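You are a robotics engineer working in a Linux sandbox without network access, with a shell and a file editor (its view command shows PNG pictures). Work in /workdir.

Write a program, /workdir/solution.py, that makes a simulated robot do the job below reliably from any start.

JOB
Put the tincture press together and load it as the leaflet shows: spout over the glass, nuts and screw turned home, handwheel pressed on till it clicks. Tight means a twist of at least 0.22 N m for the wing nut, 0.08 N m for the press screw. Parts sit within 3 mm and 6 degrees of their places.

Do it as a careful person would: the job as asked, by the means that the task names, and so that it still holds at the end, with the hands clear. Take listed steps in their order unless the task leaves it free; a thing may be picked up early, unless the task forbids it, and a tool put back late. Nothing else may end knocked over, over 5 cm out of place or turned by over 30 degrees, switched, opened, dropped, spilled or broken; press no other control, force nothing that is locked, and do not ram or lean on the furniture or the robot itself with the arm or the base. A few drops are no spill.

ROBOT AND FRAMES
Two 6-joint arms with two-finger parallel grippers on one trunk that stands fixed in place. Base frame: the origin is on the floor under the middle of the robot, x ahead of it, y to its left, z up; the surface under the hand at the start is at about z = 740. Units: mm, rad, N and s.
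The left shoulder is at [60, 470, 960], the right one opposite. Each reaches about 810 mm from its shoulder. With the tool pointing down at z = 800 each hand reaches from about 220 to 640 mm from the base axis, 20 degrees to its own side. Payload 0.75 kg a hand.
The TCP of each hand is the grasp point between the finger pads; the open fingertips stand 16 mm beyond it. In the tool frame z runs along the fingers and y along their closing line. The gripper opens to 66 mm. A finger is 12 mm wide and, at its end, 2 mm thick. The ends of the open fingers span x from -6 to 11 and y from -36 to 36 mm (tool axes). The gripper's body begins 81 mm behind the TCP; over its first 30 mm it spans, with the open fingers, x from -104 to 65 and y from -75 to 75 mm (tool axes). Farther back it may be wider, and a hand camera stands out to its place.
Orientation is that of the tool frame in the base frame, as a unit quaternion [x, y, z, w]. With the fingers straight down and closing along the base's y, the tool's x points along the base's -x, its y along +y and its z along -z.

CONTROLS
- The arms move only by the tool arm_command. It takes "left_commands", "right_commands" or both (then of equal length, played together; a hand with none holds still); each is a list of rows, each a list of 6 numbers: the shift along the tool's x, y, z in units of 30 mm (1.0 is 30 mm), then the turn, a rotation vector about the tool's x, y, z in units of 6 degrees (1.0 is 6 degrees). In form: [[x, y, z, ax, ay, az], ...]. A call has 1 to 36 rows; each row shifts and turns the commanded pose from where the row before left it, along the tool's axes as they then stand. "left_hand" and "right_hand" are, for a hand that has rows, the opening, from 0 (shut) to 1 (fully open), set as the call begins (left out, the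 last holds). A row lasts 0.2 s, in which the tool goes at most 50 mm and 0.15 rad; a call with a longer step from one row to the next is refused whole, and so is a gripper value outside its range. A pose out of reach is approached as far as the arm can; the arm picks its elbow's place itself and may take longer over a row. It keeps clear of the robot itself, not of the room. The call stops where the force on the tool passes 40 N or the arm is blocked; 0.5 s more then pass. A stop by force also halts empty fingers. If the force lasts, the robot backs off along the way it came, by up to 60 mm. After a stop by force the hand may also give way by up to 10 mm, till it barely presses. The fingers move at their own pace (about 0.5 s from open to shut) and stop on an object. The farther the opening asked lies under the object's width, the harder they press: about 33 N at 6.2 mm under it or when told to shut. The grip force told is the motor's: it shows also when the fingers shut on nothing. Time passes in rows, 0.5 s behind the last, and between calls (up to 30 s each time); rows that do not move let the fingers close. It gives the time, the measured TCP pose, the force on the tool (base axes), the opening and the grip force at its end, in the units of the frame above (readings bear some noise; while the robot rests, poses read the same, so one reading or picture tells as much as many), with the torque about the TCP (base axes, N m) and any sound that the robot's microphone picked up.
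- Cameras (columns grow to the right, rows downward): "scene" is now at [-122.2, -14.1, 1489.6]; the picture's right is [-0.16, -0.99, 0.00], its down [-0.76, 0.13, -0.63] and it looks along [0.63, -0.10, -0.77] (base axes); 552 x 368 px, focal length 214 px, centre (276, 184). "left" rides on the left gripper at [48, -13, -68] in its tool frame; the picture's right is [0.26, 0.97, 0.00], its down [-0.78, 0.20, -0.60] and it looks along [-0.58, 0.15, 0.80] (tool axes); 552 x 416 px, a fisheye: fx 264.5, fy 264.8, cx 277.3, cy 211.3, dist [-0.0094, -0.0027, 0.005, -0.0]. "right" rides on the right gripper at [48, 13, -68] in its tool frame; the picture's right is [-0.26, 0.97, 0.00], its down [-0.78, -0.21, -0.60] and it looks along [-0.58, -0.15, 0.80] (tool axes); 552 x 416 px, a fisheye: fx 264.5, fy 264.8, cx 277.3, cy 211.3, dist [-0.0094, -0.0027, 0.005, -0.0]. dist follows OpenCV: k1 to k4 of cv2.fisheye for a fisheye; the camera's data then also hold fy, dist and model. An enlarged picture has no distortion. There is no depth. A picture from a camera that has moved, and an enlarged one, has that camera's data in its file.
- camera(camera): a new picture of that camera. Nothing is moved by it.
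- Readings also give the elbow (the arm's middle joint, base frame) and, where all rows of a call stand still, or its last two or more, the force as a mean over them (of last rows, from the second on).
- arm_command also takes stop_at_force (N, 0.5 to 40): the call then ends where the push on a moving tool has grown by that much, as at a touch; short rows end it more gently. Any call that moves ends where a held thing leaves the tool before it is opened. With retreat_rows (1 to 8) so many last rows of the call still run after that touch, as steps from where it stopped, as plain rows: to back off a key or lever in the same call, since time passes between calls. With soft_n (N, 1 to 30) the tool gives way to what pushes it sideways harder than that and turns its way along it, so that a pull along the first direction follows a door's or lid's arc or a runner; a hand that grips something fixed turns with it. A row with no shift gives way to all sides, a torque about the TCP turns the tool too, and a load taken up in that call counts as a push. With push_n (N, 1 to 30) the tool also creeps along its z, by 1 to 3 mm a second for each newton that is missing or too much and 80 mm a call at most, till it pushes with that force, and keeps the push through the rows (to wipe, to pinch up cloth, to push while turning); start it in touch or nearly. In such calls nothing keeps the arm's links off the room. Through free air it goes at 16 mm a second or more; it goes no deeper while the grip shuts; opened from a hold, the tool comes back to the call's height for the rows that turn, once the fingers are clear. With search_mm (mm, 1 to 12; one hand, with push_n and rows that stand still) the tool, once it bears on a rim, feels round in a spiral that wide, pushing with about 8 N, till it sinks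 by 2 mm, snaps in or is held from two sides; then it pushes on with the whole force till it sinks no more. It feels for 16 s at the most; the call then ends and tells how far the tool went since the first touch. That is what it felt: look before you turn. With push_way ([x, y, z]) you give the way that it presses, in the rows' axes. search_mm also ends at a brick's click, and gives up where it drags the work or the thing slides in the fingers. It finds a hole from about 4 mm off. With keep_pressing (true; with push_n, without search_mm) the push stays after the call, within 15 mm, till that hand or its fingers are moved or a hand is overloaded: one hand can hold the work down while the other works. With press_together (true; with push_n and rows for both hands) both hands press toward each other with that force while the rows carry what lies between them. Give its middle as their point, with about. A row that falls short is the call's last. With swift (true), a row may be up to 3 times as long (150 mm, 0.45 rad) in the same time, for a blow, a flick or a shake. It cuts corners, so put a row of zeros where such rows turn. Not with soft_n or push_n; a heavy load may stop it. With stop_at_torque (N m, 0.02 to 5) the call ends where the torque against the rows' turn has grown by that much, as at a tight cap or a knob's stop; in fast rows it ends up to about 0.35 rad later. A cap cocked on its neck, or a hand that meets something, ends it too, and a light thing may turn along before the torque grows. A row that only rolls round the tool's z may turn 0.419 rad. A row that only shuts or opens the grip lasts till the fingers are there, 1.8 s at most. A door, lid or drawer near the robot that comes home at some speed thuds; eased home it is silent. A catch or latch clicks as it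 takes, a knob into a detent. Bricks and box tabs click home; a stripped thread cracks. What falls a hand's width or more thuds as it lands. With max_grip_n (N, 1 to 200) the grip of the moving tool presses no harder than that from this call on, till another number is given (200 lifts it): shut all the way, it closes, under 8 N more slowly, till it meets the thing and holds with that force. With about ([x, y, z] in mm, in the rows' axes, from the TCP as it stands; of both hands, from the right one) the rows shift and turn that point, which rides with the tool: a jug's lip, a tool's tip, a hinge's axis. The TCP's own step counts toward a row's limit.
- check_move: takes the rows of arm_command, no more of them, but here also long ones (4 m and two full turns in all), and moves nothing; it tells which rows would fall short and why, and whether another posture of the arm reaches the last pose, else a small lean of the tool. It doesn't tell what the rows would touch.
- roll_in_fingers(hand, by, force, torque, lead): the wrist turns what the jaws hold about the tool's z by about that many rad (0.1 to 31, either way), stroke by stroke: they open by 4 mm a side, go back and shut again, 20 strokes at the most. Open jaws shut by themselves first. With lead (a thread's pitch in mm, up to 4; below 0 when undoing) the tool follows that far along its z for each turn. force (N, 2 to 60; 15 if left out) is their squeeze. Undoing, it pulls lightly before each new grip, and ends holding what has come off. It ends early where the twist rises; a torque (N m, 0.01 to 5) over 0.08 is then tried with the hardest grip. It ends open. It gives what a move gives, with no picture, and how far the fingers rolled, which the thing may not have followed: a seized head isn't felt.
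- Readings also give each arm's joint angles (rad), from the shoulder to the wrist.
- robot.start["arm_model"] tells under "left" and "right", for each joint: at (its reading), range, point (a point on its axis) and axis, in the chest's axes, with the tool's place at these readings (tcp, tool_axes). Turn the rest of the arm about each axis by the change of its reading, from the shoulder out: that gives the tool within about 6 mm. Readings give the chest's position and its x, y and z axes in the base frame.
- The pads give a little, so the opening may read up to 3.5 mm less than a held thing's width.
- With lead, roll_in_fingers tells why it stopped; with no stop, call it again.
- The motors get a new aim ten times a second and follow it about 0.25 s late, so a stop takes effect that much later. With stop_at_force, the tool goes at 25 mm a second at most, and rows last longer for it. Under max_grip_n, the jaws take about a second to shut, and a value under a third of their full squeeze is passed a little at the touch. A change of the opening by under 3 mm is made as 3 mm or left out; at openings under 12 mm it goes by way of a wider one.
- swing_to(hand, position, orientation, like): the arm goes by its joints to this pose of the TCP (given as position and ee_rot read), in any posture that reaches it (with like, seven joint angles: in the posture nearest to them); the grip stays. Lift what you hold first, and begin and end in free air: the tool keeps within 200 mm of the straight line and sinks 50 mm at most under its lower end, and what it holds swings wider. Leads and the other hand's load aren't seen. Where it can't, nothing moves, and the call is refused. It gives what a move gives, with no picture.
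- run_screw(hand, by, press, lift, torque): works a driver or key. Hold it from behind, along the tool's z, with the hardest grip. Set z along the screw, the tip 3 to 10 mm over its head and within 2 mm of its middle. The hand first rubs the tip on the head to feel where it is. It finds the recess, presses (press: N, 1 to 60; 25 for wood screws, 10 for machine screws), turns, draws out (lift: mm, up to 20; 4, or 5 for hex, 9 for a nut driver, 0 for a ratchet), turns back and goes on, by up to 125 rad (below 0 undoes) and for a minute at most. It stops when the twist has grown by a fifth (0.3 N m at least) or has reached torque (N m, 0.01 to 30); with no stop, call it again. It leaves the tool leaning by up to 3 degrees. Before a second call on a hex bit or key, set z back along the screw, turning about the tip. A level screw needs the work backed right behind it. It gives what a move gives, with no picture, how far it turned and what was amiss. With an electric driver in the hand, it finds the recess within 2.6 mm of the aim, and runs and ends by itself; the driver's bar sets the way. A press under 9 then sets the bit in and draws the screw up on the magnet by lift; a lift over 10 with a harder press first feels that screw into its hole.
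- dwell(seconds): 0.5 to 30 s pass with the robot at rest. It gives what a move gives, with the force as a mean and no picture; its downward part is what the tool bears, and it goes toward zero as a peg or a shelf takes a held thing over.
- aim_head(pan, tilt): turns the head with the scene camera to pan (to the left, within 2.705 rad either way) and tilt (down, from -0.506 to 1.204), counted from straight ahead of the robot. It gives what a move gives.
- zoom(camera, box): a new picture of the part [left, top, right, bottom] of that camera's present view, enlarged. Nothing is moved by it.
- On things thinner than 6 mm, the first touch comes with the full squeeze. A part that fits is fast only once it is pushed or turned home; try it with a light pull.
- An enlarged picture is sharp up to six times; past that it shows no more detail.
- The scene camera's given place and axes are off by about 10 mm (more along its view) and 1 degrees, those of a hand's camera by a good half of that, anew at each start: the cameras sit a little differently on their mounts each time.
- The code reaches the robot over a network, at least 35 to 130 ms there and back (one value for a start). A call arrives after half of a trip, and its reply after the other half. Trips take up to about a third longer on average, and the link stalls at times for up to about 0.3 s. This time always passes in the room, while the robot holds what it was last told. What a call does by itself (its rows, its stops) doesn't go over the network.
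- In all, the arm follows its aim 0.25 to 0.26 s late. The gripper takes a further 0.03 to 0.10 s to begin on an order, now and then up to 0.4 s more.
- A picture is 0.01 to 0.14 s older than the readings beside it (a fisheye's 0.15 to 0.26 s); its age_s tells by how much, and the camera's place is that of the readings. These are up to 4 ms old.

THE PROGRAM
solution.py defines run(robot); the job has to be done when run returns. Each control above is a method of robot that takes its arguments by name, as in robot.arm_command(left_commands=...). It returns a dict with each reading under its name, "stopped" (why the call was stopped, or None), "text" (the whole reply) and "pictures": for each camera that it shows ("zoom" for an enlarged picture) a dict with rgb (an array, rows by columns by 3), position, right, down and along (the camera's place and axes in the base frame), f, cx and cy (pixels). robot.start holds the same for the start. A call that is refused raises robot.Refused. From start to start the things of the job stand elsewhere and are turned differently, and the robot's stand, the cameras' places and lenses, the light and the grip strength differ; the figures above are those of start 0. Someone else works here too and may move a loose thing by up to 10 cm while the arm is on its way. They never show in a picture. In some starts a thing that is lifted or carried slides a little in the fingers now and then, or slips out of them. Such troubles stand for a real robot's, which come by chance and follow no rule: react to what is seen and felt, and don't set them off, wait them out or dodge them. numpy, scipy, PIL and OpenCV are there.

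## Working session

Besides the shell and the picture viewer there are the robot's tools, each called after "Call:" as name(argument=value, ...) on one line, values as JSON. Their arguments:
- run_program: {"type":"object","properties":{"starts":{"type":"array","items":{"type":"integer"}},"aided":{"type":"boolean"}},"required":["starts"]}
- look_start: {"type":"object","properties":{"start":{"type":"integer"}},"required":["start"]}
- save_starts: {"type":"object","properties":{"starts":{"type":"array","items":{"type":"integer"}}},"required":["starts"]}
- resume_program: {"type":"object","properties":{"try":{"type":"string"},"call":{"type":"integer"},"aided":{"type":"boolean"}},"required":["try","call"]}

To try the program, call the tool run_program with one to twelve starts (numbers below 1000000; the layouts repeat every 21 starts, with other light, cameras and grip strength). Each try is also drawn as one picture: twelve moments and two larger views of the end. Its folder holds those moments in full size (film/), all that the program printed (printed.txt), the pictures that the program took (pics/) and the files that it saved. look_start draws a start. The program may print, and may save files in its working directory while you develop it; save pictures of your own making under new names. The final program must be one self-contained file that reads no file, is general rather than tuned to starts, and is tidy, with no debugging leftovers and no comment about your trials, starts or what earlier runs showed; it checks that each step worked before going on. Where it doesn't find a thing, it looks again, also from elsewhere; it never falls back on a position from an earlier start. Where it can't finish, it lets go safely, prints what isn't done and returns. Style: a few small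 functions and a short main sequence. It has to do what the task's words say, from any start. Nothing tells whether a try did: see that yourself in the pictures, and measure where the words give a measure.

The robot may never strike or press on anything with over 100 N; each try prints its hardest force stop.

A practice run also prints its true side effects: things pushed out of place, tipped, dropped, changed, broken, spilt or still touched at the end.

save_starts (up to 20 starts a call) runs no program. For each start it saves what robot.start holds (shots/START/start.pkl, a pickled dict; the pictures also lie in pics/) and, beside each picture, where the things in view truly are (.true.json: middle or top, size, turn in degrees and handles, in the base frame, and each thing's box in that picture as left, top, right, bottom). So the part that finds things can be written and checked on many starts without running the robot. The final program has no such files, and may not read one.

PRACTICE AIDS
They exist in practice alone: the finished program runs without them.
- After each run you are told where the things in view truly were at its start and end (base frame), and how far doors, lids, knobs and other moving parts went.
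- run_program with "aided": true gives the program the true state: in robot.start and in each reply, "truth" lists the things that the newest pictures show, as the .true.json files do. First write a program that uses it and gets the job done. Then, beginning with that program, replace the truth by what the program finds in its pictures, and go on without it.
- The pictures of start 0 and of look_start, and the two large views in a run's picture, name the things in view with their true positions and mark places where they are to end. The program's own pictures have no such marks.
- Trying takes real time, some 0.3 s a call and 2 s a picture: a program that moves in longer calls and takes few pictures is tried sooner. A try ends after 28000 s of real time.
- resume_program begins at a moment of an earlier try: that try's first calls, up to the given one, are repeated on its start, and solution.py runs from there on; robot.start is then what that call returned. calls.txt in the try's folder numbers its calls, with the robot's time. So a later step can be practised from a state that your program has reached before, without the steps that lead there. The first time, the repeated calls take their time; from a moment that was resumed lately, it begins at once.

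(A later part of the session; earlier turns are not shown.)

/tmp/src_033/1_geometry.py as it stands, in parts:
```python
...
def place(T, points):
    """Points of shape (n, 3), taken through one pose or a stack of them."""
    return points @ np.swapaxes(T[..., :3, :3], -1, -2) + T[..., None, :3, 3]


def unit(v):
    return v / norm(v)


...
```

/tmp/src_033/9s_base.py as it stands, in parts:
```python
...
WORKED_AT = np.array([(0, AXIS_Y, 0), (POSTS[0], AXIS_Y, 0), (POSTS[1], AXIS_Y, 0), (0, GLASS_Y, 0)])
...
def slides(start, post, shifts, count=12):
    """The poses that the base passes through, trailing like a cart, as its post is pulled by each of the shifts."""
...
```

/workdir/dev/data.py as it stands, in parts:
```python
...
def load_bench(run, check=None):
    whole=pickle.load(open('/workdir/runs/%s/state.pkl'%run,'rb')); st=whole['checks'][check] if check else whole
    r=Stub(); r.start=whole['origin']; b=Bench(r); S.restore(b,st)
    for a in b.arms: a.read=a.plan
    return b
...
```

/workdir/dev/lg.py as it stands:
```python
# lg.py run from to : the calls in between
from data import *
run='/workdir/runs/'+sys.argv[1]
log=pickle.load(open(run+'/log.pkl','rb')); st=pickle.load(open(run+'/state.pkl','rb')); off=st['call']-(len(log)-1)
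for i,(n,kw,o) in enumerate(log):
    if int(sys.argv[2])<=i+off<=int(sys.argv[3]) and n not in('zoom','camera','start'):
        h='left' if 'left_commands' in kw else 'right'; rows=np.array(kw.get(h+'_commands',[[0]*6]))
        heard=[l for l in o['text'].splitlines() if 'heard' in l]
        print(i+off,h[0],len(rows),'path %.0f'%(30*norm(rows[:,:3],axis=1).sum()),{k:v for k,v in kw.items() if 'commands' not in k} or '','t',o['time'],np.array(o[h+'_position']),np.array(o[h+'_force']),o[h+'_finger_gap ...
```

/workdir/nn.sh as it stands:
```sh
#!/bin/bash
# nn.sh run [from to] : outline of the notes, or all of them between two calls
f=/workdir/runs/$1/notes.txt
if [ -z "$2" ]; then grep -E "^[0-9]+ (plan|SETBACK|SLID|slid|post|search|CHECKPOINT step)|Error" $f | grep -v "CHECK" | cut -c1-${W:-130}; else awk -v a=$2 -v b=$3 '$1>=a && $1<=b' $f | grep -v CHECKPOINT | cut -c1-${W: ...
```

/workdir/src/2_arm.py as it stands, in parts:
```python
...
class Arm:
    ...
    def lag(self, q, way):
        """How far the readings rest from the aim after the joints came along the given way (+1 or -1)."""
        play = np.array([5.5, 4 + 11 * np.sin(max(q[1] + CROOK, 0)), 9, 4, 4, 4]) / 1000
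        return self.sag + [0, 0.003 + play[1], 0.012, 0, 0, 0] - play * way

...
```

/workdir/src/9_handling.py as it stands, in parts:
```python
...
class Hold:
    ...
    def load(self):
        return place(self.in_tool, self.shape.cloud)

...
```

```bash
cd /workdir; for x in 21:108 21:144 22:282 22:486 22:528 27:163 27:323 30:95 34:103 23:317 28:152; do echo "== $x"; W=130 ./nn.sh 036_start${x%:*} $((${x#*:}-9)) ${x#*:} | grep -v measure | tail -3; done; python3 dev/lg.py 036_start23 312 319; cd dev; python3 lg.py 036_start27 358 374
```

```text
== 21:108
104 hand wing nut 0.88 gap 38.9 [  2.1  -3.1   0.1 -17.4  -0.2   6.3]
104 SETBACK the right arm is at the end of its reach
106 hand wing nut 0.75 gap 38.9 [  2.   -3.1   0.5 -17.8   0.    6.8]
== 21:144
143 at [ 0.3  1.2 -0.1  0.  -0.1 -0.3] [ 0.7 -0.4  7.3]
== 22:282
279 at [ 0.  -0.8 -1.6 -0.4  0.3 -0.2] [-6.2 -0.9  3.4]
282 TRIAL 0.7 0 200 rock 18. gap 38.0 0.0 FAIL [-0.6  0.   1.8  0.   0.  -0. ]
282 SETBACK trial failed
== 22:486
485 hand wing nut 0.87 gap 38.0 [ -0.1  -3.4   0.6 -15.5  -0.7   8. ]
485 TRIAL 0.45 0 200 rock 17.9 gap 38.0 38.0 OK [ -0.1  -3.4   0.6 -15.5  -0.7   8. ]
486 SETBACK the right arm was stopped: stopped in row 7 (right hand): the held thing left the tool; the commanded pose is now the 
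== 22:528
525 at [ 0.8  0.4  1.   0.2  0.3 -0.3] [-1.3 -1.6  4.6]
528 TRIAL 0.45 0 5 rock 4.1 gap 37.4 18.0 FAIL [-0.7  0.  -1.5  0.   0.   0. ]
528 SETBACK trial failed
== 27:163
158 hand wing nut 0.82 gap 37.6 [  1.1  -3.7   0.8 -14.3  -0.6  11.7]
158 SETBACK the left arm is at the end of its reach
160 hand wing nut 0.77 gap 37.6 [  1.   -3.7   0.8 -14.3  -0.4  11.6]
== 27:323
317 hand wing nut 0.83 gap 38.8 [ -0.8  -1.7   0.8 -12.2   0.2  -9.7]
317 TRIAL 0.45 0 5 rock -3.9 gap 38.8 38.8 OK [ -0.8  -1.7   0.8 -12.2   0.2  -9.7]
319 hand wing nut 0.83 gap 38.8 [ -0.7  -2.3   0.5 -16.1   0.1 -11.7]
== 30:95
94 at [-1.4  0.1 -1.   0.1 -0.2  0.3] [-0.1 -2.   8. ]
== 34:103
100 at [ 1.4 -0.1 -0.7  0.   0.2 -0. ] [-3.1 -5.2  3.6]
103 TRIAL 0.7 0 200 rock 14.6 gap 37.8 0.0 FAIL [-0.1  0.   0.7  0.  -0.   0. ]
103 SETBACK trial failed
== 23:317
316 at [-0.1  0.7 -1.7 -0.1  0.   0. ] [ 0.6 -1.8  7.2]
== 28:152
146 at [-0.5  0.  -0.7  0.1  0.   0. ] [ 0.9 -0.2  8.7]
149 TRIAL 0.15 -1.5 200 rock 18. gap 2.8 2.8 FAIL [ 0.6  0.   0.6  0.  -0.  -0. ]
149 SETBACK trial failed
312 r 13 path 98  t 781.2 [ 351.3 -260.3  797.7] [0.1 1.4 1.7] 55.9  
314 r 9 path 25  t 784.1 [ 352.2 -259.7  777. ] [ 0.2 -1.3  3.2] 55.9  
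316 r 5 path 24  t 786.1 [ 352.8 -258.5  756.1] [ 0.6 -1.8  7.2] 55.7  
317 r 3 path 0 {'max_grip_n': 200, 'right_hand': 0.0} t 787.1 [ 352.8 -258.2  756.3] [ 1.2  0.7 -0.6] 0.5  stopped in row 1 (right hand): the force on the tool passed its limit at 40 N (the reading
319 r 9 path 51  t 789.5 [ 351.5 -259.1  799.4] [ 0.2  0.8 -4.3] 0.5  
359 r 6 path 31  t 950.6 [ 302.3 -236.   788.1] [-2.8 -0.8  1.9] 38.6  
361 r 4 path 1  t 954.1 [ 302.1 -235.8  787. ] [-4.1 -1.8  2.3] 38.6  
363 r 4 path 2  t 957.2 [ 302.5 -235.7  786.9] [-1.1  0.1 -0.1] 38.6  
364 r 3 path 0 {'max_grip_n': 200, 'right_hand': 0.8484848484848485} t 958.5 [ 302.8 -235.7  787. ] [-2.1 -0.4 -0.8] 55.6  
365 r 7 path 50  t 960.5 [ 301.2 -236.8  831.4] [ 2.3  1.6 -3.6] 55.6  
366 l 3 path 0 {'max_grip_n': 200, 'left_hand': 1.0} t 961.7 [ 283.5  472.1 1078.6] [ 2.  -0.3  1.2] 66.0  
367 r 4 path 3  t 963.1 [ 300.7 -237.9  831.6] [ 2.9  1.6 -3.2] 55.6  
368 r 3 path 0 {'max_grip_n': 200, 'right_hand': 0.9636363636363636} t 964.3 [ 300.6 -237.8  831.8] [ 2.6  1.1 -2.4] 63.6  
369 r 7 path 53  t 966.2 [ 300.1 -238.4  881.5] [-0.9  1.3 -3.2] 63.6  
370 r 3 path 0 {'max_grip_n': 200, 'right_hand': 1.0} t 967.4 [ 300.6 -238.3  882. ] [-0.3  0.1 -3.9] 63.6  
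371 r 3 path 0 {'max_grip_n': 200, 'right_hand': 0.8484848484848485} t 968.8 [ 301.9 -239.   882.2] [ 2.5  1.1 -2.5] 55.6  
372 r 13 path 106  t 972.1 [ 290.3 -237.8  823.4] [1.4 0.  2.3] 55.6  
374 l 3 path 0 {'max_grip_n': 200, 'left_hand': 1.0} t 974.0 [ 283.2  472.2 1078.3] [ 1.5 -0.9  0.3] 66.0  
```

```bash
cd /workdir; python3 - <<'E'
import pickle,glob
for r in sorted(glob.glob('runs/036_*')+glob.glob('runs/035_*')):
    log=pickle.load(open(r+'/log.pkl','rb')); last=None; out=[]
    for i,(n,kw,o) in enumerate(log):
        if kw.get('max_grip_n')==5:
            h='left' if 'left_hand' in kw else 'right'
            nxt=next(x[2] for x in log[i+1:] if x[0]=='arm_command')
            out.append('%d:%.1fs %.0f>%.1f(%.1fN)>%.1f'%(i,o['time']-last['time'],last[h+'_finger_gap'],o[h+'_finger_gap'],o[h+'_grasp_force'],nxt[h+'_finger_gap']))
        if 'time' in o and 'left_finger_gap' in o: last=o
    print(r[5:],' '.join(out))
E
python3 - <<'E'
import pickle
log=pickle.load(open('/workdir/runs/036_start22/log.pkl','rb'))
for i,(n,kw,o) in enumerate(log):
    if kw.get('max_grip_n')==5: print(i,o['text'][:330]); break
E
```

```text
035_start21 397:2.2s 66>52.7(7.0N)>52.7
035_start22 285:2.4s 66>53.6(6.9N)>53.6
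035_start23 
035_start24 375:2.0s 66>53.3(6.6N)>53.3
035_start25 310:2.5s 66>53.8(6.9N)>53.8
035_start26 327:2.0s 66>52.8(6.4N)>52.8
035_start27 331:2.0s 66>53.6(6.5N)>53.6
035_start28 555:2.1s 66>53.2(6.8N)>53.2 593:2.2s 66>53.5(6.1N)>53.5
035_start30 359:1.9s 66>53.6(6.3N)>53.6
035_start34 584:2.3s 66>53.2(6.9N)>53.2 624:2.3s 66>53.6(7.0N)>53.6 644:2.5s 66>53.2(6.5N)>53.2
036_start21 99:2.2s 56>38.9(3.5N)>38.9 125:2.2s 55>39.7(6.2N)>39.7
036_start22 109:2.3s 56>38.6(5.8N)>38.6 127:6.0s 56>53.9(3.6N)>21.8 182:2.4s 56>38.6(6.4N)>38.6 203:2.5s 56>37.7(6.2N)>37.7 239:2.8s 56>38.6(6.7N)>38.6 264:5.9s 55>45.2(3.4N)>14.8 432:6.0s 58>51.6(3.6N)>23.2 449:5.9s 56>49.3(6.5N)>18.3 526:2.4s 58>37.4(3.3N)>18.0
036_start23 115:2.5s 56>38.6(4.6N)>38.6 149:2.5s 55>39.1(4.6N)>38.9 226:2.6s 58>38.6(5.9N)>38.6 247:2.4s 55>38.0(6.7N)>38.0
036_start25 
036_start27 294:2.7s 56>37.6(5.7N)>37.6 314:2.4s 56>38.8(3.9N)>38.8 355:3.0s 58>38.8(5.2N)>38.6 411:2.6s 58>38.4(6.2N)>38.4
036_start28 129:2.8s 56>39.5(6.3N)>39.5
036_start30 112:5.9s 56>49.1(3.5N)>18.9 130:2.5s 56>39.0(3.4N)>38.9 168:2.4s 56>37.6(6.7N)>37.6
036_start34 
109 time: 375.9
left_position: [279.3, 471.1, 1079.9]
left_ee_rot: [-0.031, 1.0, 0.002, 0.001]
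left_force: [0.7, 0.4, 0.3]
left_mean force: [0.1, -0.07, -0.14]
left_torque: [-0.01, -0.01, 0.0]
left_finger_gap: 66.1
left_grasp_force: 0.0
left_joint angles: [-0.002, -0.461, 0.0, 1.95, -0.005, 1.651, 0.061]
left_elbow: [-19.8, 470.0, 1
```

```bash
cd /workdir; grep -E "^[0-9]+ (slide|slid|SLID|pull|post|plan holder)" runs/035_start23/notes.txt | awk '$1<300' | cut -c1-190 | head -40; echo; grep -E "^[0-9]+ (slide|slid|SLID|pull|post|plan holder)" runs/035_start28/notes.txt | cut -c1-190 | head -60
```

```text
71 slide 385+11 right [-269.5   62.2] [399.2   8.2] turn -79 short [26.2] holder [ 30.5  36.6  45.4  97.8 111.6]
135 post 13.6
135 pull 0.0 off -0.0 [0.1 0.5 2.7] [ 0.5 -0.4  4.6]
137 pull 9.0 off 9.0 [ 13.1 -11.5   1.3] [18.7 12.1 -4.2]
139 pull 15.0 off 14.0 [ 27.6 -28.9   2. ] [19.8  6.5 -5.4]
141 pull 19.0 off 16.0 [ 42.8 -48.5   1.9] [15.6 -0.5 -1.9]
143 pull 22.0 off 18.0 [0. 0. 0.] [-1.9  0.   2. ]
144 slid 22.0 of 277.0 13.8 [-1.9  0.   2. ] [0. 0. 0.] stopped in row 8 (right hand): the arm was blocked; the commanded pose is now the measured one
150 SLID [165.9 -83.5   0.3   0.1  -0.   69.6] [167.4] margin 234.0
150 slide 373+7 left [-251.6 -136.6] [377.5 -41.5] turn 79 short [13.5] holder [23.4 16.1 34.1 56.1 92.6]
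157 post 13.8
157 pull 0.0 off 0.0 [-1.1 -0.  -2.8] [-0.8  0.2  2.7]
159 pull 4.0 off -5.0 [14.3 13.5 -2.5] [19.2 -8.4 -4.9]
161 pull 9.0 off -9.0 [26.5 30.4 -3.2] [15.6 -2.4 -4.8]
163 pull 12.0 off -10.0 [40.1 49.5 -2.6] [ 1.9 16.4 -1.8]
165 pull 13.0 off -9.0 [0. 0. 0.] [ 4.4 -3.7  1. ]
166 slid 13.0 of 286.0 13.8 [ 4.4 -3.7  1. ] [0. 0. 0.] stopped in row 8 (left hand): the arm was blocked; the commanded pose is now the measured one
172 SLID [-191.4  -72.6    0.4    0.1   -0.1  -73.2] [152.8] margin 216.0
172 slide 422+10 right [-203.1 -191.1] [ 419.6 -207.1] turn -39 short [-34.9] holder [ 29.4 -30.  -19.8   3.4  16. ]
238 post 13.6
238 pull 0.0 off 0.0 [0.6 0.5 3.9] [ 0.8 -0.8  5. ]
240 pull 19.0 off -2.0 [2.8 5.7 3.8] [17.6 15.5 -6. ]
241 slid 19.0 of 279.0 13.8 [17.6 15.5 -6. ] [2.8 5.7 3.8] None
246 SLID [251.6 -32.9   0.7   0.1   0.1  33.4] [160.] margin 220.0
246 slide 357+9 right [-188.8 -180.7] [ 419.5 -207.1] turn -33 short [-35.] holder [ 17.9 -29.7 -15.4   4.7  16.3]
252 post 13.8
252 pull 0.0 off 0.0 [-0.7  0.5  0.4] [-4.8 -3.6  0.4]
253 slid 0.0 of 261.0 13.8 [-4.8 -3.6  0.4] [-0.7  0.5  0.4] None
258 SLID [251.9 -34.2   0.3  -0.    0.1  33.3] [160.7] margin 220.0
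258 slide 369+9 right [-189.7 -180.6] [ 419.6 -207.2] turn -33 short [-34.8] holder [ 17.8 -30.3 -15.8   4.3  15.8]
264 post 13.8
264 pull 0.0 off 0.0 [-0.5  0.6 -0.7] [4.4 1.9 3.5]
265 slid 0.0 of 262.0 13.8 [4.4 1.9 3.5] [-0.5  0.6 -0.7] None
270 SLID [251.  -32.3  -0.    0.1   0.2  33.4] [159.9] margin 220.0
270 slide 378+10 right [-188.2 -180.2] [ 419.5 -207. ] turn -33 short [-35.] holder [ 17.5 -29.3 -15.1   4.9  16.4]
276 post 13.8
276 pull 0.0 off 0.0 [ 0.  -1.   1.2] [3.2 1.2 4.3]
277 slid 0.0 of 261.0 13.8 [3.2 1.2 4.3] [ 0.  -1.   1.2] None
283 SLID [251.7 -32.7  -0.1   0.1   0.   33. ] [159.2] margin 220.0
285 slide 383+9 right [-207.7 -161.4] [ 403.6 -192.1] turn -38 short [-32.4] holder [ 18.6 -25.8  -3.7  17.7  29.2]

72 slide 412+9 left [-189.7  -22.1] [427.3 104. ] turn -55 short [23.6] holder [111.4  74.8 121.7 155.4 165.7]
119 post 13.7
119 pull 0.0 off 0.0 [ 0.2  0.5 -0.6] [-0.5  1.6  4.9]
121 pull 16.0 off -2.0 [ 8.2  3.4 -0.4] [ 18.1 -13.3  -5. ]
123 pull 34.0 off -4.0 [13.1  7.9  0.2] [ 16.4 -12.1  -5.5]
125 pull 52.0 off -5.0 [19.  13.8  0. ] [16.7 -9.4 -6.3]
127 pull 70.0 off -6.0 [24.4 20.3  0.4] [17.5 -7.2 -5.5]
129 pull 85.0 off -6.0 [32.7 27.3  0.8] [18.5 -5.5 -4.6]
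131 pull 100.0 off -5.0 [40.4 33.3  1.2] [18.4 -4.4 -5.2]
133 pull 118.0 off -3.0 [46.7 37.2  2.1] [16.8 -2.5 -2.4]
135 pull 138.0 off 0.0 [50.  37.4  1.9] [18.4 -0.6 -2.5]
137 pull 165.0 off 6.0 [48.  30.8  2. ] [19.  -3.  -3.1]
139 pull 192.0 off 4.0 [45.8 26.3  1.8] [19.1 -5.3 -4.8]
140 slid 192.0 of 191.0 13.7 [19.1 -5.3 -4.8] [45.8 26.3  1.8] None
145 SLID [-3.2  7.6 -0.8  0.1  0.2  2.1] [29.5] margin 42.0
145 slide 340+20 right [  30.7 -313.8] [ 407.7 -201.3] turn 43 short [-18.7] holder [159.6 131.2 109.   95.4  86.9]
145 slide 344+9 left [-30.7  18.1] [408.9 104. ] turn 11 short [16.6] holder [159.6 166.  172.1 177.9 183.4]
152 post 13.7
152 pull 0.0 off -0.0 [-0.1  0.3  0.3] [-0.9  1.2  5.4]
154 pull 18.0 off -8.0 [ 8.9  3.9 -0.7] [ 16.1 -11.   -6.5]
156 pull 33.0 off -12.0 [17.1 13.2  0.9] [17.6 -6.2 -4.8]
157 slid 33.0 of 36.0 13.7 [17.6 -6.2 -4.8] [17.1 13.2  0.9] None
162 SLID [-13.3  -1.   -0.3  -0.1  -0.1  -0.5] [29.7] margin 26.0
162 slide 334+7 left [ -4.6 -21.8] [409.2  94.1] turn 3 short [14.8] holder [184.5 182.4 180.4 178.5 176.6]
169 post 13.7
169 pull 0.0 off 0.0 [-0.3 -0.7 -0.1] [1.5 0.  4.9]
171 pull 5.0 off 5.0 [ 7.8 15.1  1.1] [-13.2  21.8   6. ]
173 pull 14.0 off 9.0 [18.7 20.8 -1. ] [-9.5 20.8  4.7]
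175 pull 14.0 off 10.0 [30.  27.1 -0.6] [8.2 8.2 4.3]
177 pull 14.0 off 10.0 [41.2 33.2 -0.4] [10.5  9.3  3.6]
179 pull 15.0 off 9.0 [51.6 38.6 -0.9] [14.2  9.5  2.9]
181 pull 18.0 off 7.0 [59.7 41.2 -0.5] [15.5 11.4  2.9]
183 slid 18.0 of 22.0 13.4 [ 0.9 -3.8 -1.8] [0. 0. 0.] stopped in row 5 (left hand): the arm was blocked; the commanded pose is now the measured one
188 SLID [-6.  -1.8 -0.4  0.1  0.2  5. ] [18.1] margin 24.0
188 slide 328+7 left [ 2.3 -4.5] [412.9  97.1] turn -2 short [15.7] holder [176.9 176.5 176.1 175.6 175.2]
194 post 13.7
194 pull 0.0 off 0.0 [-0.5 -0.6 -1.9] [-1.4  1.5  2.5]
196 pull 0.0 off 1.0 [-1.4  4.1 -1.7] [-13.8   9.2   1.2]
198 pull 1.0 off 1.0 [-2.2  8.1 -1.8] [-17.1  14.4   2.6]
199 slid 1.0 of 5.0 13.7 [-17.1  14.4   2.6] [-2.2  8.1 -1.8] None
204 SLID [-1.7 -2.6 -0.7  0.   0.2  1.6] [18.4] margin 24.0
204 slide 333+9 right [-9.2 -3.7] [405.5  95.5] turn -2 short [12.2] holder [177.1 177.9 178.7 179.5 180.1]
213 post 13.7
213 pull 0.0 off 0.0 [-0.   0.3 -1.1] [-1.7 -2.   2.7]
215 pull 2.0 off 1.0 [ 7.8  2.2 -1.2] [16.2 18.4 -5.8]
217 pull 7.0 off 4.0 [12.  -0.1 -1.6] [16.5 17.6 -5.6]
218 slid 7.0 of 10.0 13.7 [16.5 17.6 -5.6] [12.  -0.1 -1.6] None
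224 SLID [ 0.4  4.7  0.2  0.1 -0.   0.6] [17.6] margin 20.0
224 slide 337+17 right [  35.7 -296.4] [ 403.5 -202.1] turn 30 short [-18.7] holder [175.2 143.8 122.5 108.9  99.4]
312 post 13.7
312 pull 0.0 off 0.0 [ 0.6 -0.4 -3.2] [2.4 4.6 5.5]
314 pull 10.0 off -7.0 [-8.1 12.7 -2.3] [ 9.4 24.6 -5.4]
316 pull 21.0 off -14.0 [-23.2  24.   -2.7] [ 2.7 24.6 -4.2]
318 pull 31.0 off -14.0 [-38.5  35.7  -2. ] [-1.3 23.5 -3.5]
320 pull 60.0 off 5.0 [-32.5  31.5  -2.7] [-1.9 20.2 -2.8]
322 pull 85.0 off 7.0 [-25.7  31.3  -1.7] [ 1.4 22.1 -4.5]
324 pull 114.0 off 5.0 [-19.9  27.3  -1.3] [ 2.6 22.2 -6.3]
326 pull 137.0 off 2.0 [-17.9  28.3  -1.9] [ 3.9 22.1 -7.2]
328 pull 159.0 off -0.0 [-18.4  30.9  -1.3] [ 2.1 21.4 -7.3]
330 pull 182.0 off -0.0 [-18.4  31.4  -1.8] [ 1.4 20.2 -6.1]
```

```bash
cd /workdir/dev; cat > t50.py <<'E'
from data import *
import re
def nums(s): return [float(x) for x in re.findall(r'-?\d+\.?\d*',s)]
for R in sorted(glob.glob('/workdir/runs/03[135]_*')):
    run=os.path.basename(R); L=open(R+'/notes.txt').read().splitlines()
    try: b=load_bench(run,'surveyed')
    except Exception as e: continue
    k=[i for i,l in enumerate(L) if re.match(r'\d+ post',l)]
    if not k: continue
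    sl=[l for l in L[:k[0]] if re.match(r'\d+ slide ',l)][-1]; arm=b.arms['right' in sl]; shift=np.array(nums(sl.split('[')[1].split(']')[0])); end=np.array(nums(sl.split('[')[2].split(']')[0]))
    post=min(WORKED_AT[1:3],key=lambda p:norm(slides(b.base.pose,p,shift[None])[0,-1,:2,3]-end))
    rows=[]
    for l in L[k[0]+1:]:
        if ' slid ' in l: last=l; break
        if ' pull ' in l:
            v=nums(l); gone=v[1]; lag=np.array(v[3:5]); F=np.array(v[6:8])
            if gone<1: continue
            T=slides(b.base.pose,post,(unit(shift)*gone)[None])[0,-1]; out=place(T,post[None])[0,:2]-arm.shoulder[:2]
            r=T[:2,:2]@(post[:2]-[0,15]); p=np.array([-r[1],r[0]]); w=np.linalg.solve(np.eye(2)+np.outer(p,p)/85**2,unit(shift)); f=w/np.sqrt(w@unit(shift))
            t=np.array([-out[1],out[0]]); rows.append((gone,f@t,-lag@t/(t@t)*1000,-F@t/1000,-F@unit(out),f@unit(out)))
    rows=np.array(rows); j=abs(rows[:,2]).argmax()
    print(run,arm.name[0],'model lever max %.0f | at max lag: gone %.0f lever %.0f lag %.0f mrad tq %.1f | radial F/f %.0f'%(abs(rows[:,1]).max(),*rows[j,:4],rows[:,4]@rows[:,5]/(rows[:,5]@rows[:,5])),' '.join(last.split()[1:5]),'BLOCKED'*('blocked' in last))
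E
python3 t50.py
```

```text
Traceback (most recent call last):
  File "/workdir/dev/t50.py", line 5, in <module>
    run=os.path.basename(R); L=open(R+'/notes.txt').read().splitlines()
                               ~~~~^^^^^^^^^^^^^^^^
FileNotFoundError: [Errno 2] No such file or directory: '/workdir/runs/031_start0/notes.txt'
```

```bash
cd /workdir/dev; sed -i "s#glob.glob('/workdir/runs/03\[135\]_\*')#[os.path.dirname(f) for f in glob.glob('/workdir/runs/0[23]*/notes.txt')]#" t50.py; python3 t50.py
```

```text
Traceback (most recent call last):
  File "/workdir/dev/t50.py", line 21, in <module>
    rows=np.array(rows); j=abs(rows[:,2]).argmax()
                               ~~~~^^^^^
IndexError: too many indices for array: array is 1-dimensional, but 2 were indexed
```

```bash
cd /workdir/dev; sed -i "s#    rows=np.array(rows); j=#    if not rows: continue\n    rows=np.array(rows); j=#" t50.py; python3 t50.py
```

```text
031_start13 r model lever max 227 | at max lag: gone 35 lever 224 lag -3 mrad tq 1.2 | radial F/f 17 slid 20.8 [ 8.6 
031_start2 r model lever max 532 | at max lag: gone 12 lever 522 lag 102 mrad tq 8.2 | radial F/f 45 slid 13.9 [-2.8 -2. BLOCKED
031_start8 l model lever max 508 | at max lag: gone 27 lever -399 lag -123 mrad tq -10.0 | radial F/f 13 slid 13.7 [-2.6 2.4 BLOCKED
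033_start0 r model lever max 411 | at max lag: gone 200 lever 402 lag 113 mrad tq 8.9 | radial F/f 26 slid 329.0 of 329.0 
033_start1 r model lever max 440 | at max lag: gone 43 lever 432 lag 121 mrad tq 9.3 | radial F/f 22 slid 48.0 of 102.0 BLOCKED
033_start13 r model lever max 187 | at max lag: gone 34 lever 186 lag -4 mrad tq 1.3 | radial F/f 15 slid 34.0 of 36.0 
033_start2 r model lever max 459 | at max lag: gone 20 lever 441 lag 99 mrad tq 8.8 | radial F/f 18 slid 23.0 of 276.0 BLOCKED
033_start20 r model lever max 312 | at max lag: gone 133 lever 160 lag -82 mrad tq -6.8 | radial F/f 26 slid 261.0 of 263.0 
033_start3 l model lever max 432 | at max lag: gone 250 lever -432 lag -21 mrad tq -1.4 | radial F/f 37 slid 250.0 of 253.0 
033_start4 l model lever max 393 | at max lag: gone 244 lever -393 lag -83 mrad tq -5.1 | radial F/f 31 slid 244.0 of 248.0 
033_start5 r model lever max 397 | at max lag: gone 208 lever 394 lag 86 mrad tq 5.7 | radial F/f 34 slid 249.0 of 247.0 
033_start8 r model lever max 126 | at max lag: gone 90 lever -95 lag -13 mrad tq -1.6 | radial F/f 22 slid 300.0 of 299.0 
035_start21 r model lever max 372 | at max lag: gone 209 lever 361 lag 103 mrad tq 7.6 | radial F/f 25 slid 317.0 of 315.0 
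035_start22 r model lever max 440 | at max lag: gone 49 lever 431 lag 110 mrad tq 7.8 | radial F/f 30 slid 102.0 of 102.0 
035_start23 r model lever max 458 | at max lag: gone 19 lever 442 lag 98 mrad tq 6.7 | radial F/f 35 slid 22.0 of 277.0 BLOCKED
035_start24 l model lever max 433 | at max lag: gone 253 lever -433 lag -16 mrad tq -2.4 | radial F/f 37 slid 253.0 of 254.0 
035_start25 l model lever max 368 | at max lag: gone 261 lever -368 lag -79 mrad tq -5.2 | radial F/f 29 slid 273.0 of 274.0 
035_start26 r model lever max 397 | at max lag: gone 207 lever 395 lag 88 mrad tq 5.4 | radial F/f 34 slid 252.0 of 247.0 
035_start27 l model lever max 376 | at max lag: gone 261 lever -372 lag -83 mrad tq -5.6 | radial F/f 29 slid 340.0 of 341.0 
035_start28 l model lever max 488 | at max lag: gone 138 lever -484 lag -110 mrad tq -7.6 | radial F/f 49 slid 192.0 of 191.0 
035_start30 r model lever max 233 | at max lag: gone 99 lever 118 lag -54 mrad tq -4.1 | radial F/f 23 slid 252.0 of 253.0 
035_start34 r model lever max 185 | at max lag: gone 36 lever 183 lag -3 mrad tq 1.3 | radial F/f 16 slid 36.0 of 36.0 
```

```bash
cd /workdir; W=150 ./nn.sh 035_start30 525 650 | grep -v -E "^[0-9]+ (measure base)" | cut -c1-175 | sed 's/stopped in row/ST/; s/(right hand): //' | head -80
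```

```text
527 turn 10 [-0.4  1.5  0.2] roll 1.993 aim 1.999 [1.9 1.6 3.8] tq 0.12 gap 38.9 t 1263.5 
530 turn 11 [-0.5  1.3  0.4] roll 1.995 aim 1.999 [1.3 2.7 5.3] tq 0.14 gap 38.9 t 1275.3 
534 turn 12 [ 0.4 -1.3  0.2] roll -0.609 aim -0.617 [-0.2  0.  -0.1] tq -0.42 gap 39.0 t 1285.6 ST 7 the torque grew by the 
535 more [ 307.8 -122.6  953.6] roll -0.606 aim -0.582 [-0.1  0.2 -0.1] tq 0.32 gap 39.0 t 1287.0 
536 more [ 307.8 -122.6  953.6] roll -0.578 aim -0.547 [1.8 2.6 1.8] tq 0.40 gap 39.0 t 1288.3 
537 more [ 307.5 -122.4  953.6] roll -0.538 aim -0.512 [-0.9 -2.3 -1.2] tq 0.37 gap 39.0 t 1289.7 
538 more [ 307.8 -122.6  953.6] roll -0.508 aim -0.477 [-0.1 -0.5  0. ] tq 0.35 gap 39.0 t 1291.1 
539 more [ 307.8 -122.6  953.6] roll -0.469 aim -0.442 [ 0.1 -0.7 -0.8] tq 0.39 gap 38.7 t 1292.4 
540 more [ 307.2 -122.7  953.6] roll -0.435 aim -0.407 [-0.6 -1.  -0.1] tq 0.37 gap 38.4 t 1293.8 
541 more [ 307.  -123.   953.6] roll -0.393 aim -0.372 [ 0.  -0.5 -0.2] tq 0.32 gap 38.4 t 1295.1 
542 more [ 306.9 -122.4  953.6] roll -0.367 aim -0.337 [1.8 1.3 1.7] tq 0.33 gap 38.4 t 1296.5 
543 more [ 306.1 -123.5  953.1] roll -0.323 aim -0.302 [0.4 1.  2.1] tq 0.22 gap 37.8 t 1297.8 
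544 more [ 306.2 -123.6  953. ] roll -0.290 aim -0.267 [0.  0.6 3.9] tq 0.14 gap 37.1 t 1299.2 
545 more [ 306.4 -123.3  953. ] roll -0.257 aim -0.232 [-0.8 -1.3 -1.5] tq 0.29 gap 36.8 t 1300.6 
546 more [ 306.7 -122.5  953. ] roll -0.220 aim -0.197 [ 0.8  1.2 -0.5] tq 0.25 gap 36.5 t 1301.9 
547 more [ 306.8 -122.3  953. ] roll -0.187 aim -0.162 [2.1 2.6 1.5] tq 0.21 gap 36.1 t 1303.3 
548 more [ 301.7 -121.2  953. ] roll -0.133 aim -0.127 [-3.6 -1.6 -0.1] tq -0.08 gap 25.4 t 1304.7 
549 more [ 301.7 -121.2  953. ] roll -0.112 aim -0.092 [-4.1 -3.2  0. ] tq 0.13 gap 25.4 t 1306.0 
550 more [ 301.7 -121.2  953. ] roll -0.075 aim -0.057 [-2.  -0.4  0.1] tq 0.12 gap 25.0 t 1307.4 
550 SETBACK the wing nut has slipped between the fingers
558 measure wing nut right 0.57 [-0.7 -0.2  1.   0.1  0.1  0.5] [56.3 47.7 39.3 34.8 34.1]
558 measure wing nut right 0.58 [-0.   0.   0.1  0.1  0.2 -0. ] 
558 SITS wing nut [ 0.7 -5.1  0.4  0. ] 1.1
558 SITS wing nut [ 0.7 -5.1  0.4  0. ] 1.1
561 measure wing nut right 0.68 [ 1.   0.4 -1.  -0.3 -0.2  1.2] 
563 measure wing nut right 0.70 [-0.   0.  -0.5 -0.1 -0.1 -0.1] 
564 at [-0.7  1.4  1.  -0.1 -0.1 -0.3] [-0.1 -0.8  2.3]
564 to go -0.3858202976513212
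565 turn 0 [ 0.5  0.4 -1.4] roll -0.625 aim -0.618 [-0.3  1.3 -0.6] tq -0.42 gap 39.0 t 1335.8 ST 4 the torque grew by the a
566 more [ 308.2 -121.4  952.6] roll -0.623 aim -0.583 [0.5 0.  0.8] tq 0.33 gap 38.9 t 1337.2 
567 more [ 307.  -121.5  952.6] roll -0.588 aim -0.548 [-0.4 -2.6 -1.9] tq 0.37 gap 38.9 t 1338.5 
568 more [ 307.7 -121.5  952.6] roll -0.555 aim -0.513 [ 0.6 -0.1  1.1] tq 0.38 gap 38.9 t 1339.9 
569 more [ 307.4 -122.   951.8] roll -0.517 aim -0.478 [-1.4 -4.7 -3.3] tq 0.34 gap 38.7 t 1341.2 
570 more [ 307.3 -121.2  951.8] roll -0.483 aim -0.443 [-0.5 -1.4 -0.6] tq 0.35 gap 38.7 t 1342.6 
571 more [ 307.  -121.5  951.8] roll -0.447 aim -0.408 [-1.8 -2.9 -1.6] tq 0.33 gap 38.6 t 1344.0 
572 more [ 307.  -121.5  951.8] roll -0.407 aim -0.373 [-0.2 -0.7  2.9] tq 0.17 gap 38.2 t 1345.3 
573 more [ 307.3 -121.2  951.8] roll -0.374 aim -0.338 [-0.6 -0.6  0.4] tq 0.22 gap 38.1 t 1346.7 
574 more [ 307.  -121.5  951.8] roll -0.340 aim -0.303 [-1.3 -0.9 -1.7] tq 0.19 gap 38.0 t 1348.0 
575 more [ 306.9 -121.7  951.8] roll -0.291 aim -0.268 [ 1.  -0.4  1. ] tq 0.01 gap 37.2 t 1349.4 
576 more [ 305.6 -122.2  951.8] roll -0.251 aim -0.233 [-2.5 -2.   2.1] tq -0.28 gap 34.5 t 1350.8 
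577 more [ 301.9 -122.2  951.5] roll -0.229 aim -0.198 [-2.7 -2.   2.8] tq 0.06 gap 25.4 t 1352.1 
578 more [ 302.1 -121.8  951.5] roll -0.197 aim -0.163 [-5.7 -4.9  0.1] tq 0.06 gap 25.2 t 1353.5 
579 more [ 302.3 -121.5  951.5] roll -0.159 aim -0.128 [-2.8 -1.4  2.2] tq 0.02 gap 25.0 t 1354.8 
580 more [ 302.4 -121.4  951.5] roll -0.129 aim -0.093 [-4.4 -1.6  0.7] tq 0.09 gap 24.8 t 1356.2 
581 more [ 302.7 -121.6  951.5] roll -0.084 aim -0.058 [-4.3 -1.2  1.5] tq -0.00 gap 24.4 t 1357.5 
581 SETBACK the wing nut has slipped between the fingers
589 measure wing nut right 0.67 [-0.1  0.   1.7 -0.1 -0.   6.9] [66.2 63.2 54.4 39.6 33.5]
589 measure wing nut right 0.69 [ 0.1  0.   0.5 -0.1  0.1  0. ] 
589 SITS wing nut [ 0.1 -6.2  0.2  0. ] 2.2
589 SITS wing nut [ 0.1 -6.2  0.2  0. ] 2.2
592 measure wing nut right 0.72 [-0.2  0.1 -1.4 -0.2 -0.2 -1.2] 
597 measure wing nut right 0.73 [-0.1 -0.2 -0.1 -0.1 -0.1 -0. ] 
598 at [-1.1 -0.2 -0.7 -0.  -0.1 -0.3] [0.2 0.2 2.6]
598 to go 0.7713430666714203
599 turn 0 [1.1 1.4 0.6] roll -0.702 aim -0.694 [-0.6 -0.1 -0.7] tq -0.30 gap 38.9 t 1392.5 ST 4 the torque grew by the amou
600 more [ 308.  -120.2  954.4] roll -0.698 aim -0.659 [1.7 1.1 0.1] tq 0.29 gap 38.9 t 1393.9 
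601 more [ 308.  -120.2  953.5] roll -0.668 aim -0.624 [ 0.  -0.2 -1.4] tq 0.31 gap 38.9 t 1395.2 
602 more [ 308.  -120.2  953.5] roll -0.630 aim -0.589 [ 0.9 -0.5 -0.4] tq 0.35 gap 38.9 t 1396.6 
603 more [ 308.  -120.2  953.5] roll -0.599 aim -0.554 [ 2.7  0.9 -1.1] tq 0.41 gap 38.9 t 1398.0 
604 more [ 307.7 -120.5  953.5] roll -0.564 aim -0.519 [-1.8 -2.2 -5.2] tq 0.36 gap 38.7 t 1399.3 
605 more [ 307.5 -120.8  953.5] roll -0.525 aim -0.484 [ 0.6 -0.9 -2.8] tq 0.34 gap 38.7 t 1400.7 
606 more [ 307.2 -120.8  953.5] roll -0.485 aim -0.449 [ 0.4 -1.1 -3.6] tq 0.32 gap 38.7 t 1402.0 
607 more [ 307.9 -121.3  953.5] roll -0.449 aim -0.414 [1.5 2.1 1.3] tq 0.30 gap 38.7 t 1403.4 
608 more [ 307.8 -121.   953.5] roll -0.422 aim -0.379 [ 2.2  2.  -0.9] tq 0.28 gap 38.5 t 1404.8 
609 more [ 307.4 -121.   953.5] roll -0.377 aim -0.344 [ 0.5 -0.2 -0.2] tq 0.23 gap 38.0 t 1406.1 
610 more [ 307.7 -121.2  953.5] roll -0.340 aim -0.309 [ 0.3 -0.8  0. ] tq 0.17 gap 37.8 t 1407.5 
611 more [ 307.1 -120.5  953.5] roll -0.298 aim -0.274 [-0.4 -1.  -0.5] tq 0.14 gap 37.4 t 1408.8 
612 more [ 307.4 -121.   953.5] roll -0.265 aim -0.239 [2.3 3.1 3.9] tq 0.01 gap 36.7 t 1410.2 
613 more [ 302.5 -121.9  953.5] roll -0.225 aim -0.204 [-3.6 -1.5  5. ] tq -0.22 gap 25.4 t 1411.5 
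614 more [ 302.1 -121.2  953.5] roll -0.192 aim -0.169 [-3.2 -3.5  0.6] tq 0.01 gap 25.4 t 1412.9 
615 more [ 302.2 -121.   953.5] roll -0.159 aim -0.134 [-4.  -2.8  0.2] tq 0.02 gap 25.0 t 1414.3 
615 SETBACK the wing nut has slipped between the fingers
623 measure wing nut right 0.55 [-0.7  0.1  1.5  0.1  0.   2.1] [48.9 33.7 32.7 29.8 27. ]
623 measure wing nut right 0.59 [-0.   0.   0.9 -0.1  0.   0.4] 
623 SITS wing nut [ 0.7 -6.3  0.1  0. ] 2.3
623 SITS wing nut [ 0.7 -6.3  0.1  0. ] 2.3
626 measure wing nut right 0.69 [-0.  -0.2 -2.3 -0.2 -0.1 -0. ] 
631 measure wing nut right 0.71 [ 0.1  0.1 -0.1 -0.1 -0.1  0. ] 
632 at [-1.8 -0.1  0.4 -0.1  0.1 -0. ] [-0.4 -0.8  2.5]
632 to go -0.14545978553758232
```

```bash
cd /workdir; W=135 ./nn.sh 035_start28 550 600 | grep -v "measure base"; echo; W=135 ./nn.sh 035_start34 578 660 | grep -v "measure base"; echo;  W=135 ./nn.sh 035_start34 712 740; echo; W=135 ./nn.sh 035_start24 318 340; echo; W=135 ./nn.sh 035_start21 86 145
```

```text
553 measure bundle left 0.90 [ 0.1 -0.3 -0.1 -0.2 -0.1  0. ] 
554 at [ 0.2 -0.1  0.7  0.1  0.1 -0.1] [ 0.  -0.4  2.1]
557 hand bundle 0.44 gap 53.2 [ 2.3  0.  -1.4 -0.  -0.  -0.1]
559 hand bundle 0.53 gap 53.5 [ 2.3 -0.  -1.4 -0.  -0.  -0.1]
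567 measure bundle left 0.90 [-1.3  0.4 -1.4  0.1 -0.5 -0. ] 
567 plan bundle right [342.7  -8.1] goal [ 428.6 -206.2  851.3] cost 0+0+0 tilt 0.01
571 measure bundle right 0.34 [-8.6 -4.4  4.5  0.6  0.2 -0. ] 
571 SETBACK the bundle is not where it was
579 measure bundle left 0.00 [ 0.  0.  0. -0.  0. -0.] 
586 measure bundle right 0.85 [ 2.6 -1.6  2.4  0.   0.   0. ] 
586 measure bundle right 0.85 [ 0.  -0.   0.6 -0.  -0.  -0. ] 
586 SITS bundle [190.8  63.1   0.2   0. ] -67.1
586 plan bundle right [442.6 -15.6] goal [ 428.6 -206.2  851.3] cost 4+2+0 tilt 0.20
588 measure bundle right 0.85 [-0.1 -0.7 -0.1 -0.4  0.2 -0. ] 
591 measure bundle right 0.85 [-0.1 -0.7  1.4 -0.2  0.  -0. ] 
592 at [ 0.4 -1.9 -1.2  0.6  0.2 -0.3] [0.4 0.6 2.5]
595 hand bundle 0.46 gap 53.5 [ 1.   0.3  2.6  0.  -0.1  0. ]
597 hand bundle 0.73 gap 53.5 [ 1.   0.1  3.3 -0.  -0.1  0.1]
598 off [-1.7  2.  14.3 -0.1  0.3  0.5]
600 hand bundle 0.69 gap 53.5 [ 1.  -0.1  3.4  0.  -0.2  0.1]

580 measure bundle left 0.88 [-0.5  0.7 -1.6 -0.1 -0.4 -0. ] 
582 measure bundle left 0.80 [-0.  -0.3  0.1 -0.3 -0.1  0. ] 
583 at [-0.8  0.6 -0.3 -0.3 -0.   0. ] [ 1.5 -0.3  1.6]
586 hand bundle 0.69 gap 53.2 [ 1.  -0.2 -0.9  0.2 -0.1 -0. ]
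587 SETBACK the left arm was stopped: stopped in row 9 (left hand): the held thing left the tool; the commanded pose is now the measure
594 measure bundle left 0.41 [15.2 21.7  1.5 -0.   0.1  0. ] 
600 measure bundle left 0.85 [ 0.4 -0.8  2.   0.   0.   0. ] 
600 measure bundle left 0.83 [ 0.  -0.1  0.6  0.   0.  -0. ] 
600 SITS bundle [400.5  65.6   0.3   0. ] -69.6
600 plan bundle left [428.4 221.2]  [320.  12. 740.] cost 0+0+25 tilt 0.00
602 measure bundle left 0.93 [-5.9  3.3 -3.4  0.4 -0.3  0. ] 
605 measure bundle left 0.00 [ 0.   0.4  0.1 -0.   0.  -0. ] 
605 SETBACK the bundle is not where it was
612 measure bundle left 0.02 [-2.8  6.7  0.2 -0.  -0.   0. ] 
618 measure bundle left 0.83 [-0.1 -0.1  1.5  0.  -0.   0. ] 
618 measure bundle left 0.83 [-0.1 -0.   0.6  0.  -0.   0. ] 
618 SITS bundle [437.   66.6   0.3   0. ] -70.6
618 plan bundle left [377.8 257.8]  [298.   8. 740.] cost 0+0+25 tilt 0.00
620 measure bundle left 0.80 [ 0.4  1.2 -2.6 -0.1 -0.3  0. ] 
622 measure bundle left 0.85 [-0.1  0.1 -0.3  0.1 -0.  -0. ] 
623 at [ 0.7 -0.1 -1.6  0.  -0.4 -0.1] [ 1.1 -0.7  2.3]
626 hand bundle 0.63 gap 53.6 [-0.7 -0.3  1.6  0.3 -0.   0. ]
628 hand bundle 0.56 gap 53.2 [-0.4 -0.2  2.1  0.3 -0.2 -0. ]
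634 measure bundle left 0.85 [-0.4 -0.4 -1.1 -0.3  0.5  0. ] 
634 plan bundle right [298.5   7.2] goal [ 402.7 -179.   852.5] cost 0+0+0 tilt 0.01
638 measure bundle right 0.90 [ 0.4 -4.4  2.5 -0.1 -0.4 -0. ] 
642 measure bundle right 0.90 [ 1.  -0.3 -0.2 -0.4 -0.6 -0. ] 
643 at [-0.5 -3.3 -1.2  0.3  0.2 -0.2] [-0.3  1.4  1.6]
646 hand bundle 0.53 gap 53.2 [-0.2 -0.8 -1.5  0.2 -0.1  0.1]
649 hand bundle 0.56 gap 53.2 [-0.1 -0.8 -1.4  0.5 -0.2  0.1]
650 off [-3.   3.6 14.5 -0.1  0.3  0.2]
654 hand bundle 0.49 gap 53.2 [-0.2 -0.7 -1.4  0.7 -0.2  0.1]
655 off [ 0.5  0.8 -0.6 -0.2  0.1 -0.1]
656 depth 47.4 [ 0.3 -0.  46.4] [1.  0.7 2. ]
657 depth 39.5 [ 0.2  0.4 38.3] [-0.2  0.5  1.5]

714 measure crossbar left 0.81 [-1.   1.7 -0.6 -0.4 -0.   0.1] 
717 measure crossbar left 0.81 [ 0.1 -0.2  0.  -0.2 -0.3  0.3] 
718 at [-1.6  0.1 -0.9  0.1 -0.6 -0. ] [-4.6  3.3  3.1]
721 hand crossbar 0.68 gap 21.8 [ 1.9  0.2  1.6  2.4 -0.   4.4]
722 SETBACK the left arm was stopped: stopped in row 4 (left hand): the held thing left the tool; the commanded pose is now the measure
729 measure crossbar left 0.73 [ 14.4 -23.8   0.4   0.1   0.1  -6.2] 
729 measure crossbar left 0.73 [ 0.   0.   0.   0.1  0.  -0. ] 
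729 SITS crossbar [374.8 169.3   1.    4.7] -173.3
729 plan crossbar left [633.4 118.3]  [360.  14. 740.] cost 8+7+29 tilt 0.55
733 measure crossbar left 0.81 [ 1.5  0.5  1.   0.2 -0.4 -0.1] 
735 measure crossbar left 0.66 [ 0.4 -0.1  0.5  0.1 -0.2 -0. ] 
736 at [ 0.  -0.4  0.2 -0.   0.  -0.2] [-8.   6.3  3.5]
739 hand crossbar 0.69 gap 21.8 [ 0.4  0.6 -0.1  2.1 -1.3 -3.9]

318 measure base left 0.80 [-0.4 -0.1 -0.4 -0.1  0.  -0.1] 
319 measure disc left 0.76 [-0.3 -0.5 -1.2  0.1  0.1  0. ] 
319 SITS disc [ 1.7 -1.3  0.2  0. ] -1.3
319 SITS disc [ 1.7 -1.3  0.2  0. ] -1.3
319 SITS sleeve [377.7  55.6   0.1   0. ] -59.6
319 plan sleeve left [301.  443.7] goal [304.7  66.1 799.2] cost 1+3+0 tilt 0.00
322 measure sleeve left 0.75 [-0.4  0.  -0.1 -0.2  0.1  0. ] 
325 measure sleeve left 0.73 [ 0.  -0.1  0.2 -0.1 -0.  -0. ] 
326 at [-1.6  0.2  0.2 -0.3  0.2  0.3] [0.9 0.2 3. ]
329 hand sleeve 0.45 gap 2.7 [-1.  -0.3 -1.   0.9 -8.9 -0.3]
329 SETBACK the sleeve is not in the hand as it should be
331 hand sleeve 0.55 gap 2.7 [-0.6 -0.   0.9  1.6 -1.4 -0.4]
338 measure sleeve left 0.74 [ 0.1 -0.4 -0.4 -0.4  0.2  0. ] 

90 measure pan left 0.92 [ 1.1 -1.2  0.3 -0.   0.1  2. ] 
90 plan crossbar left [ 334.6 -155.1] goal [524. 180. 740.] cost 11+7+0 tilt 0.55
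93 measure crossbar left 0.71 [ 0.5 -0.9 -2.8  0.1 -0.1 -0.5] 
95 measure crossbar left 0.81 [-0.2  0.6  0.1  0.1  0.1  0. ] 
96 at [ 2.  -0.4 -0.7  0.2  0.4 -0.3] [-3.7  8.1  2.9]
98 SETBACK the crossbar is not in the hand as it should be
107 measure crossbar right 0.85 [-11.2   3.2   1.2   0.4   0.1  -6.7] 
107 measure crossbar right 0.86 [-0.   0.1  0.   0.4  0.1 -0. ] 
107 slide 162+14 right [-300.3  -95.2] [358.4 -85.8] turn 77 short [-35.3] holder [45.4 53.8 46.  38.2 43.2]
107 plan crossbar left [ 334.6 -164.7] goal [526. 214. 740.] cost 12+8+0 tilt 0.70
112 measure crossbar left 0.97 [-0.3 -0.3 -1.7 -0.1 -0.  -0.3] 
115 measure crossbar left 0.97 [-0.2  0.  -0.1  0.1  0.1 -0. ] 
116 at [ 1.3 -0.3  0.9  0.1  0.1  0.1] [-6.6 10.7  3. ]
118 SETBACK the crossbar is not in the hand as it should be
126 measure crossbar right 0.79 [-1.2 -1.3  1.7  0.3 -0.1  3.3] 
126 measure crossbar right 0.79 [ 0.   0.1  0.1  0.3 -0.1  0. ] 
126 slide 162+14 right [-300.3  -95.2] [358.4 -85.8] turn 77 short [-35.3] holder [45.4 53.8 46.  38.2 43.2]
126 plan crossbar left [ 333.1 -163.9] goal [516. 230. 740.] cost 12+10+0 tilt 0.69
130 measure crossbar left 0.86 [-0.4  0.9 -1.3 -0.2  0.  -0.2] 
135 measure crossbar left 0.89 [-0.  -0.3 -0.4 -0.6 -0.   0. ] 
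136 at [-1.   0.4 -0.5 -0.1  0.  -0.1] [-0.8  5.4  2.7]
138 SETBACK the crossbar is not in the hand as it should be
```

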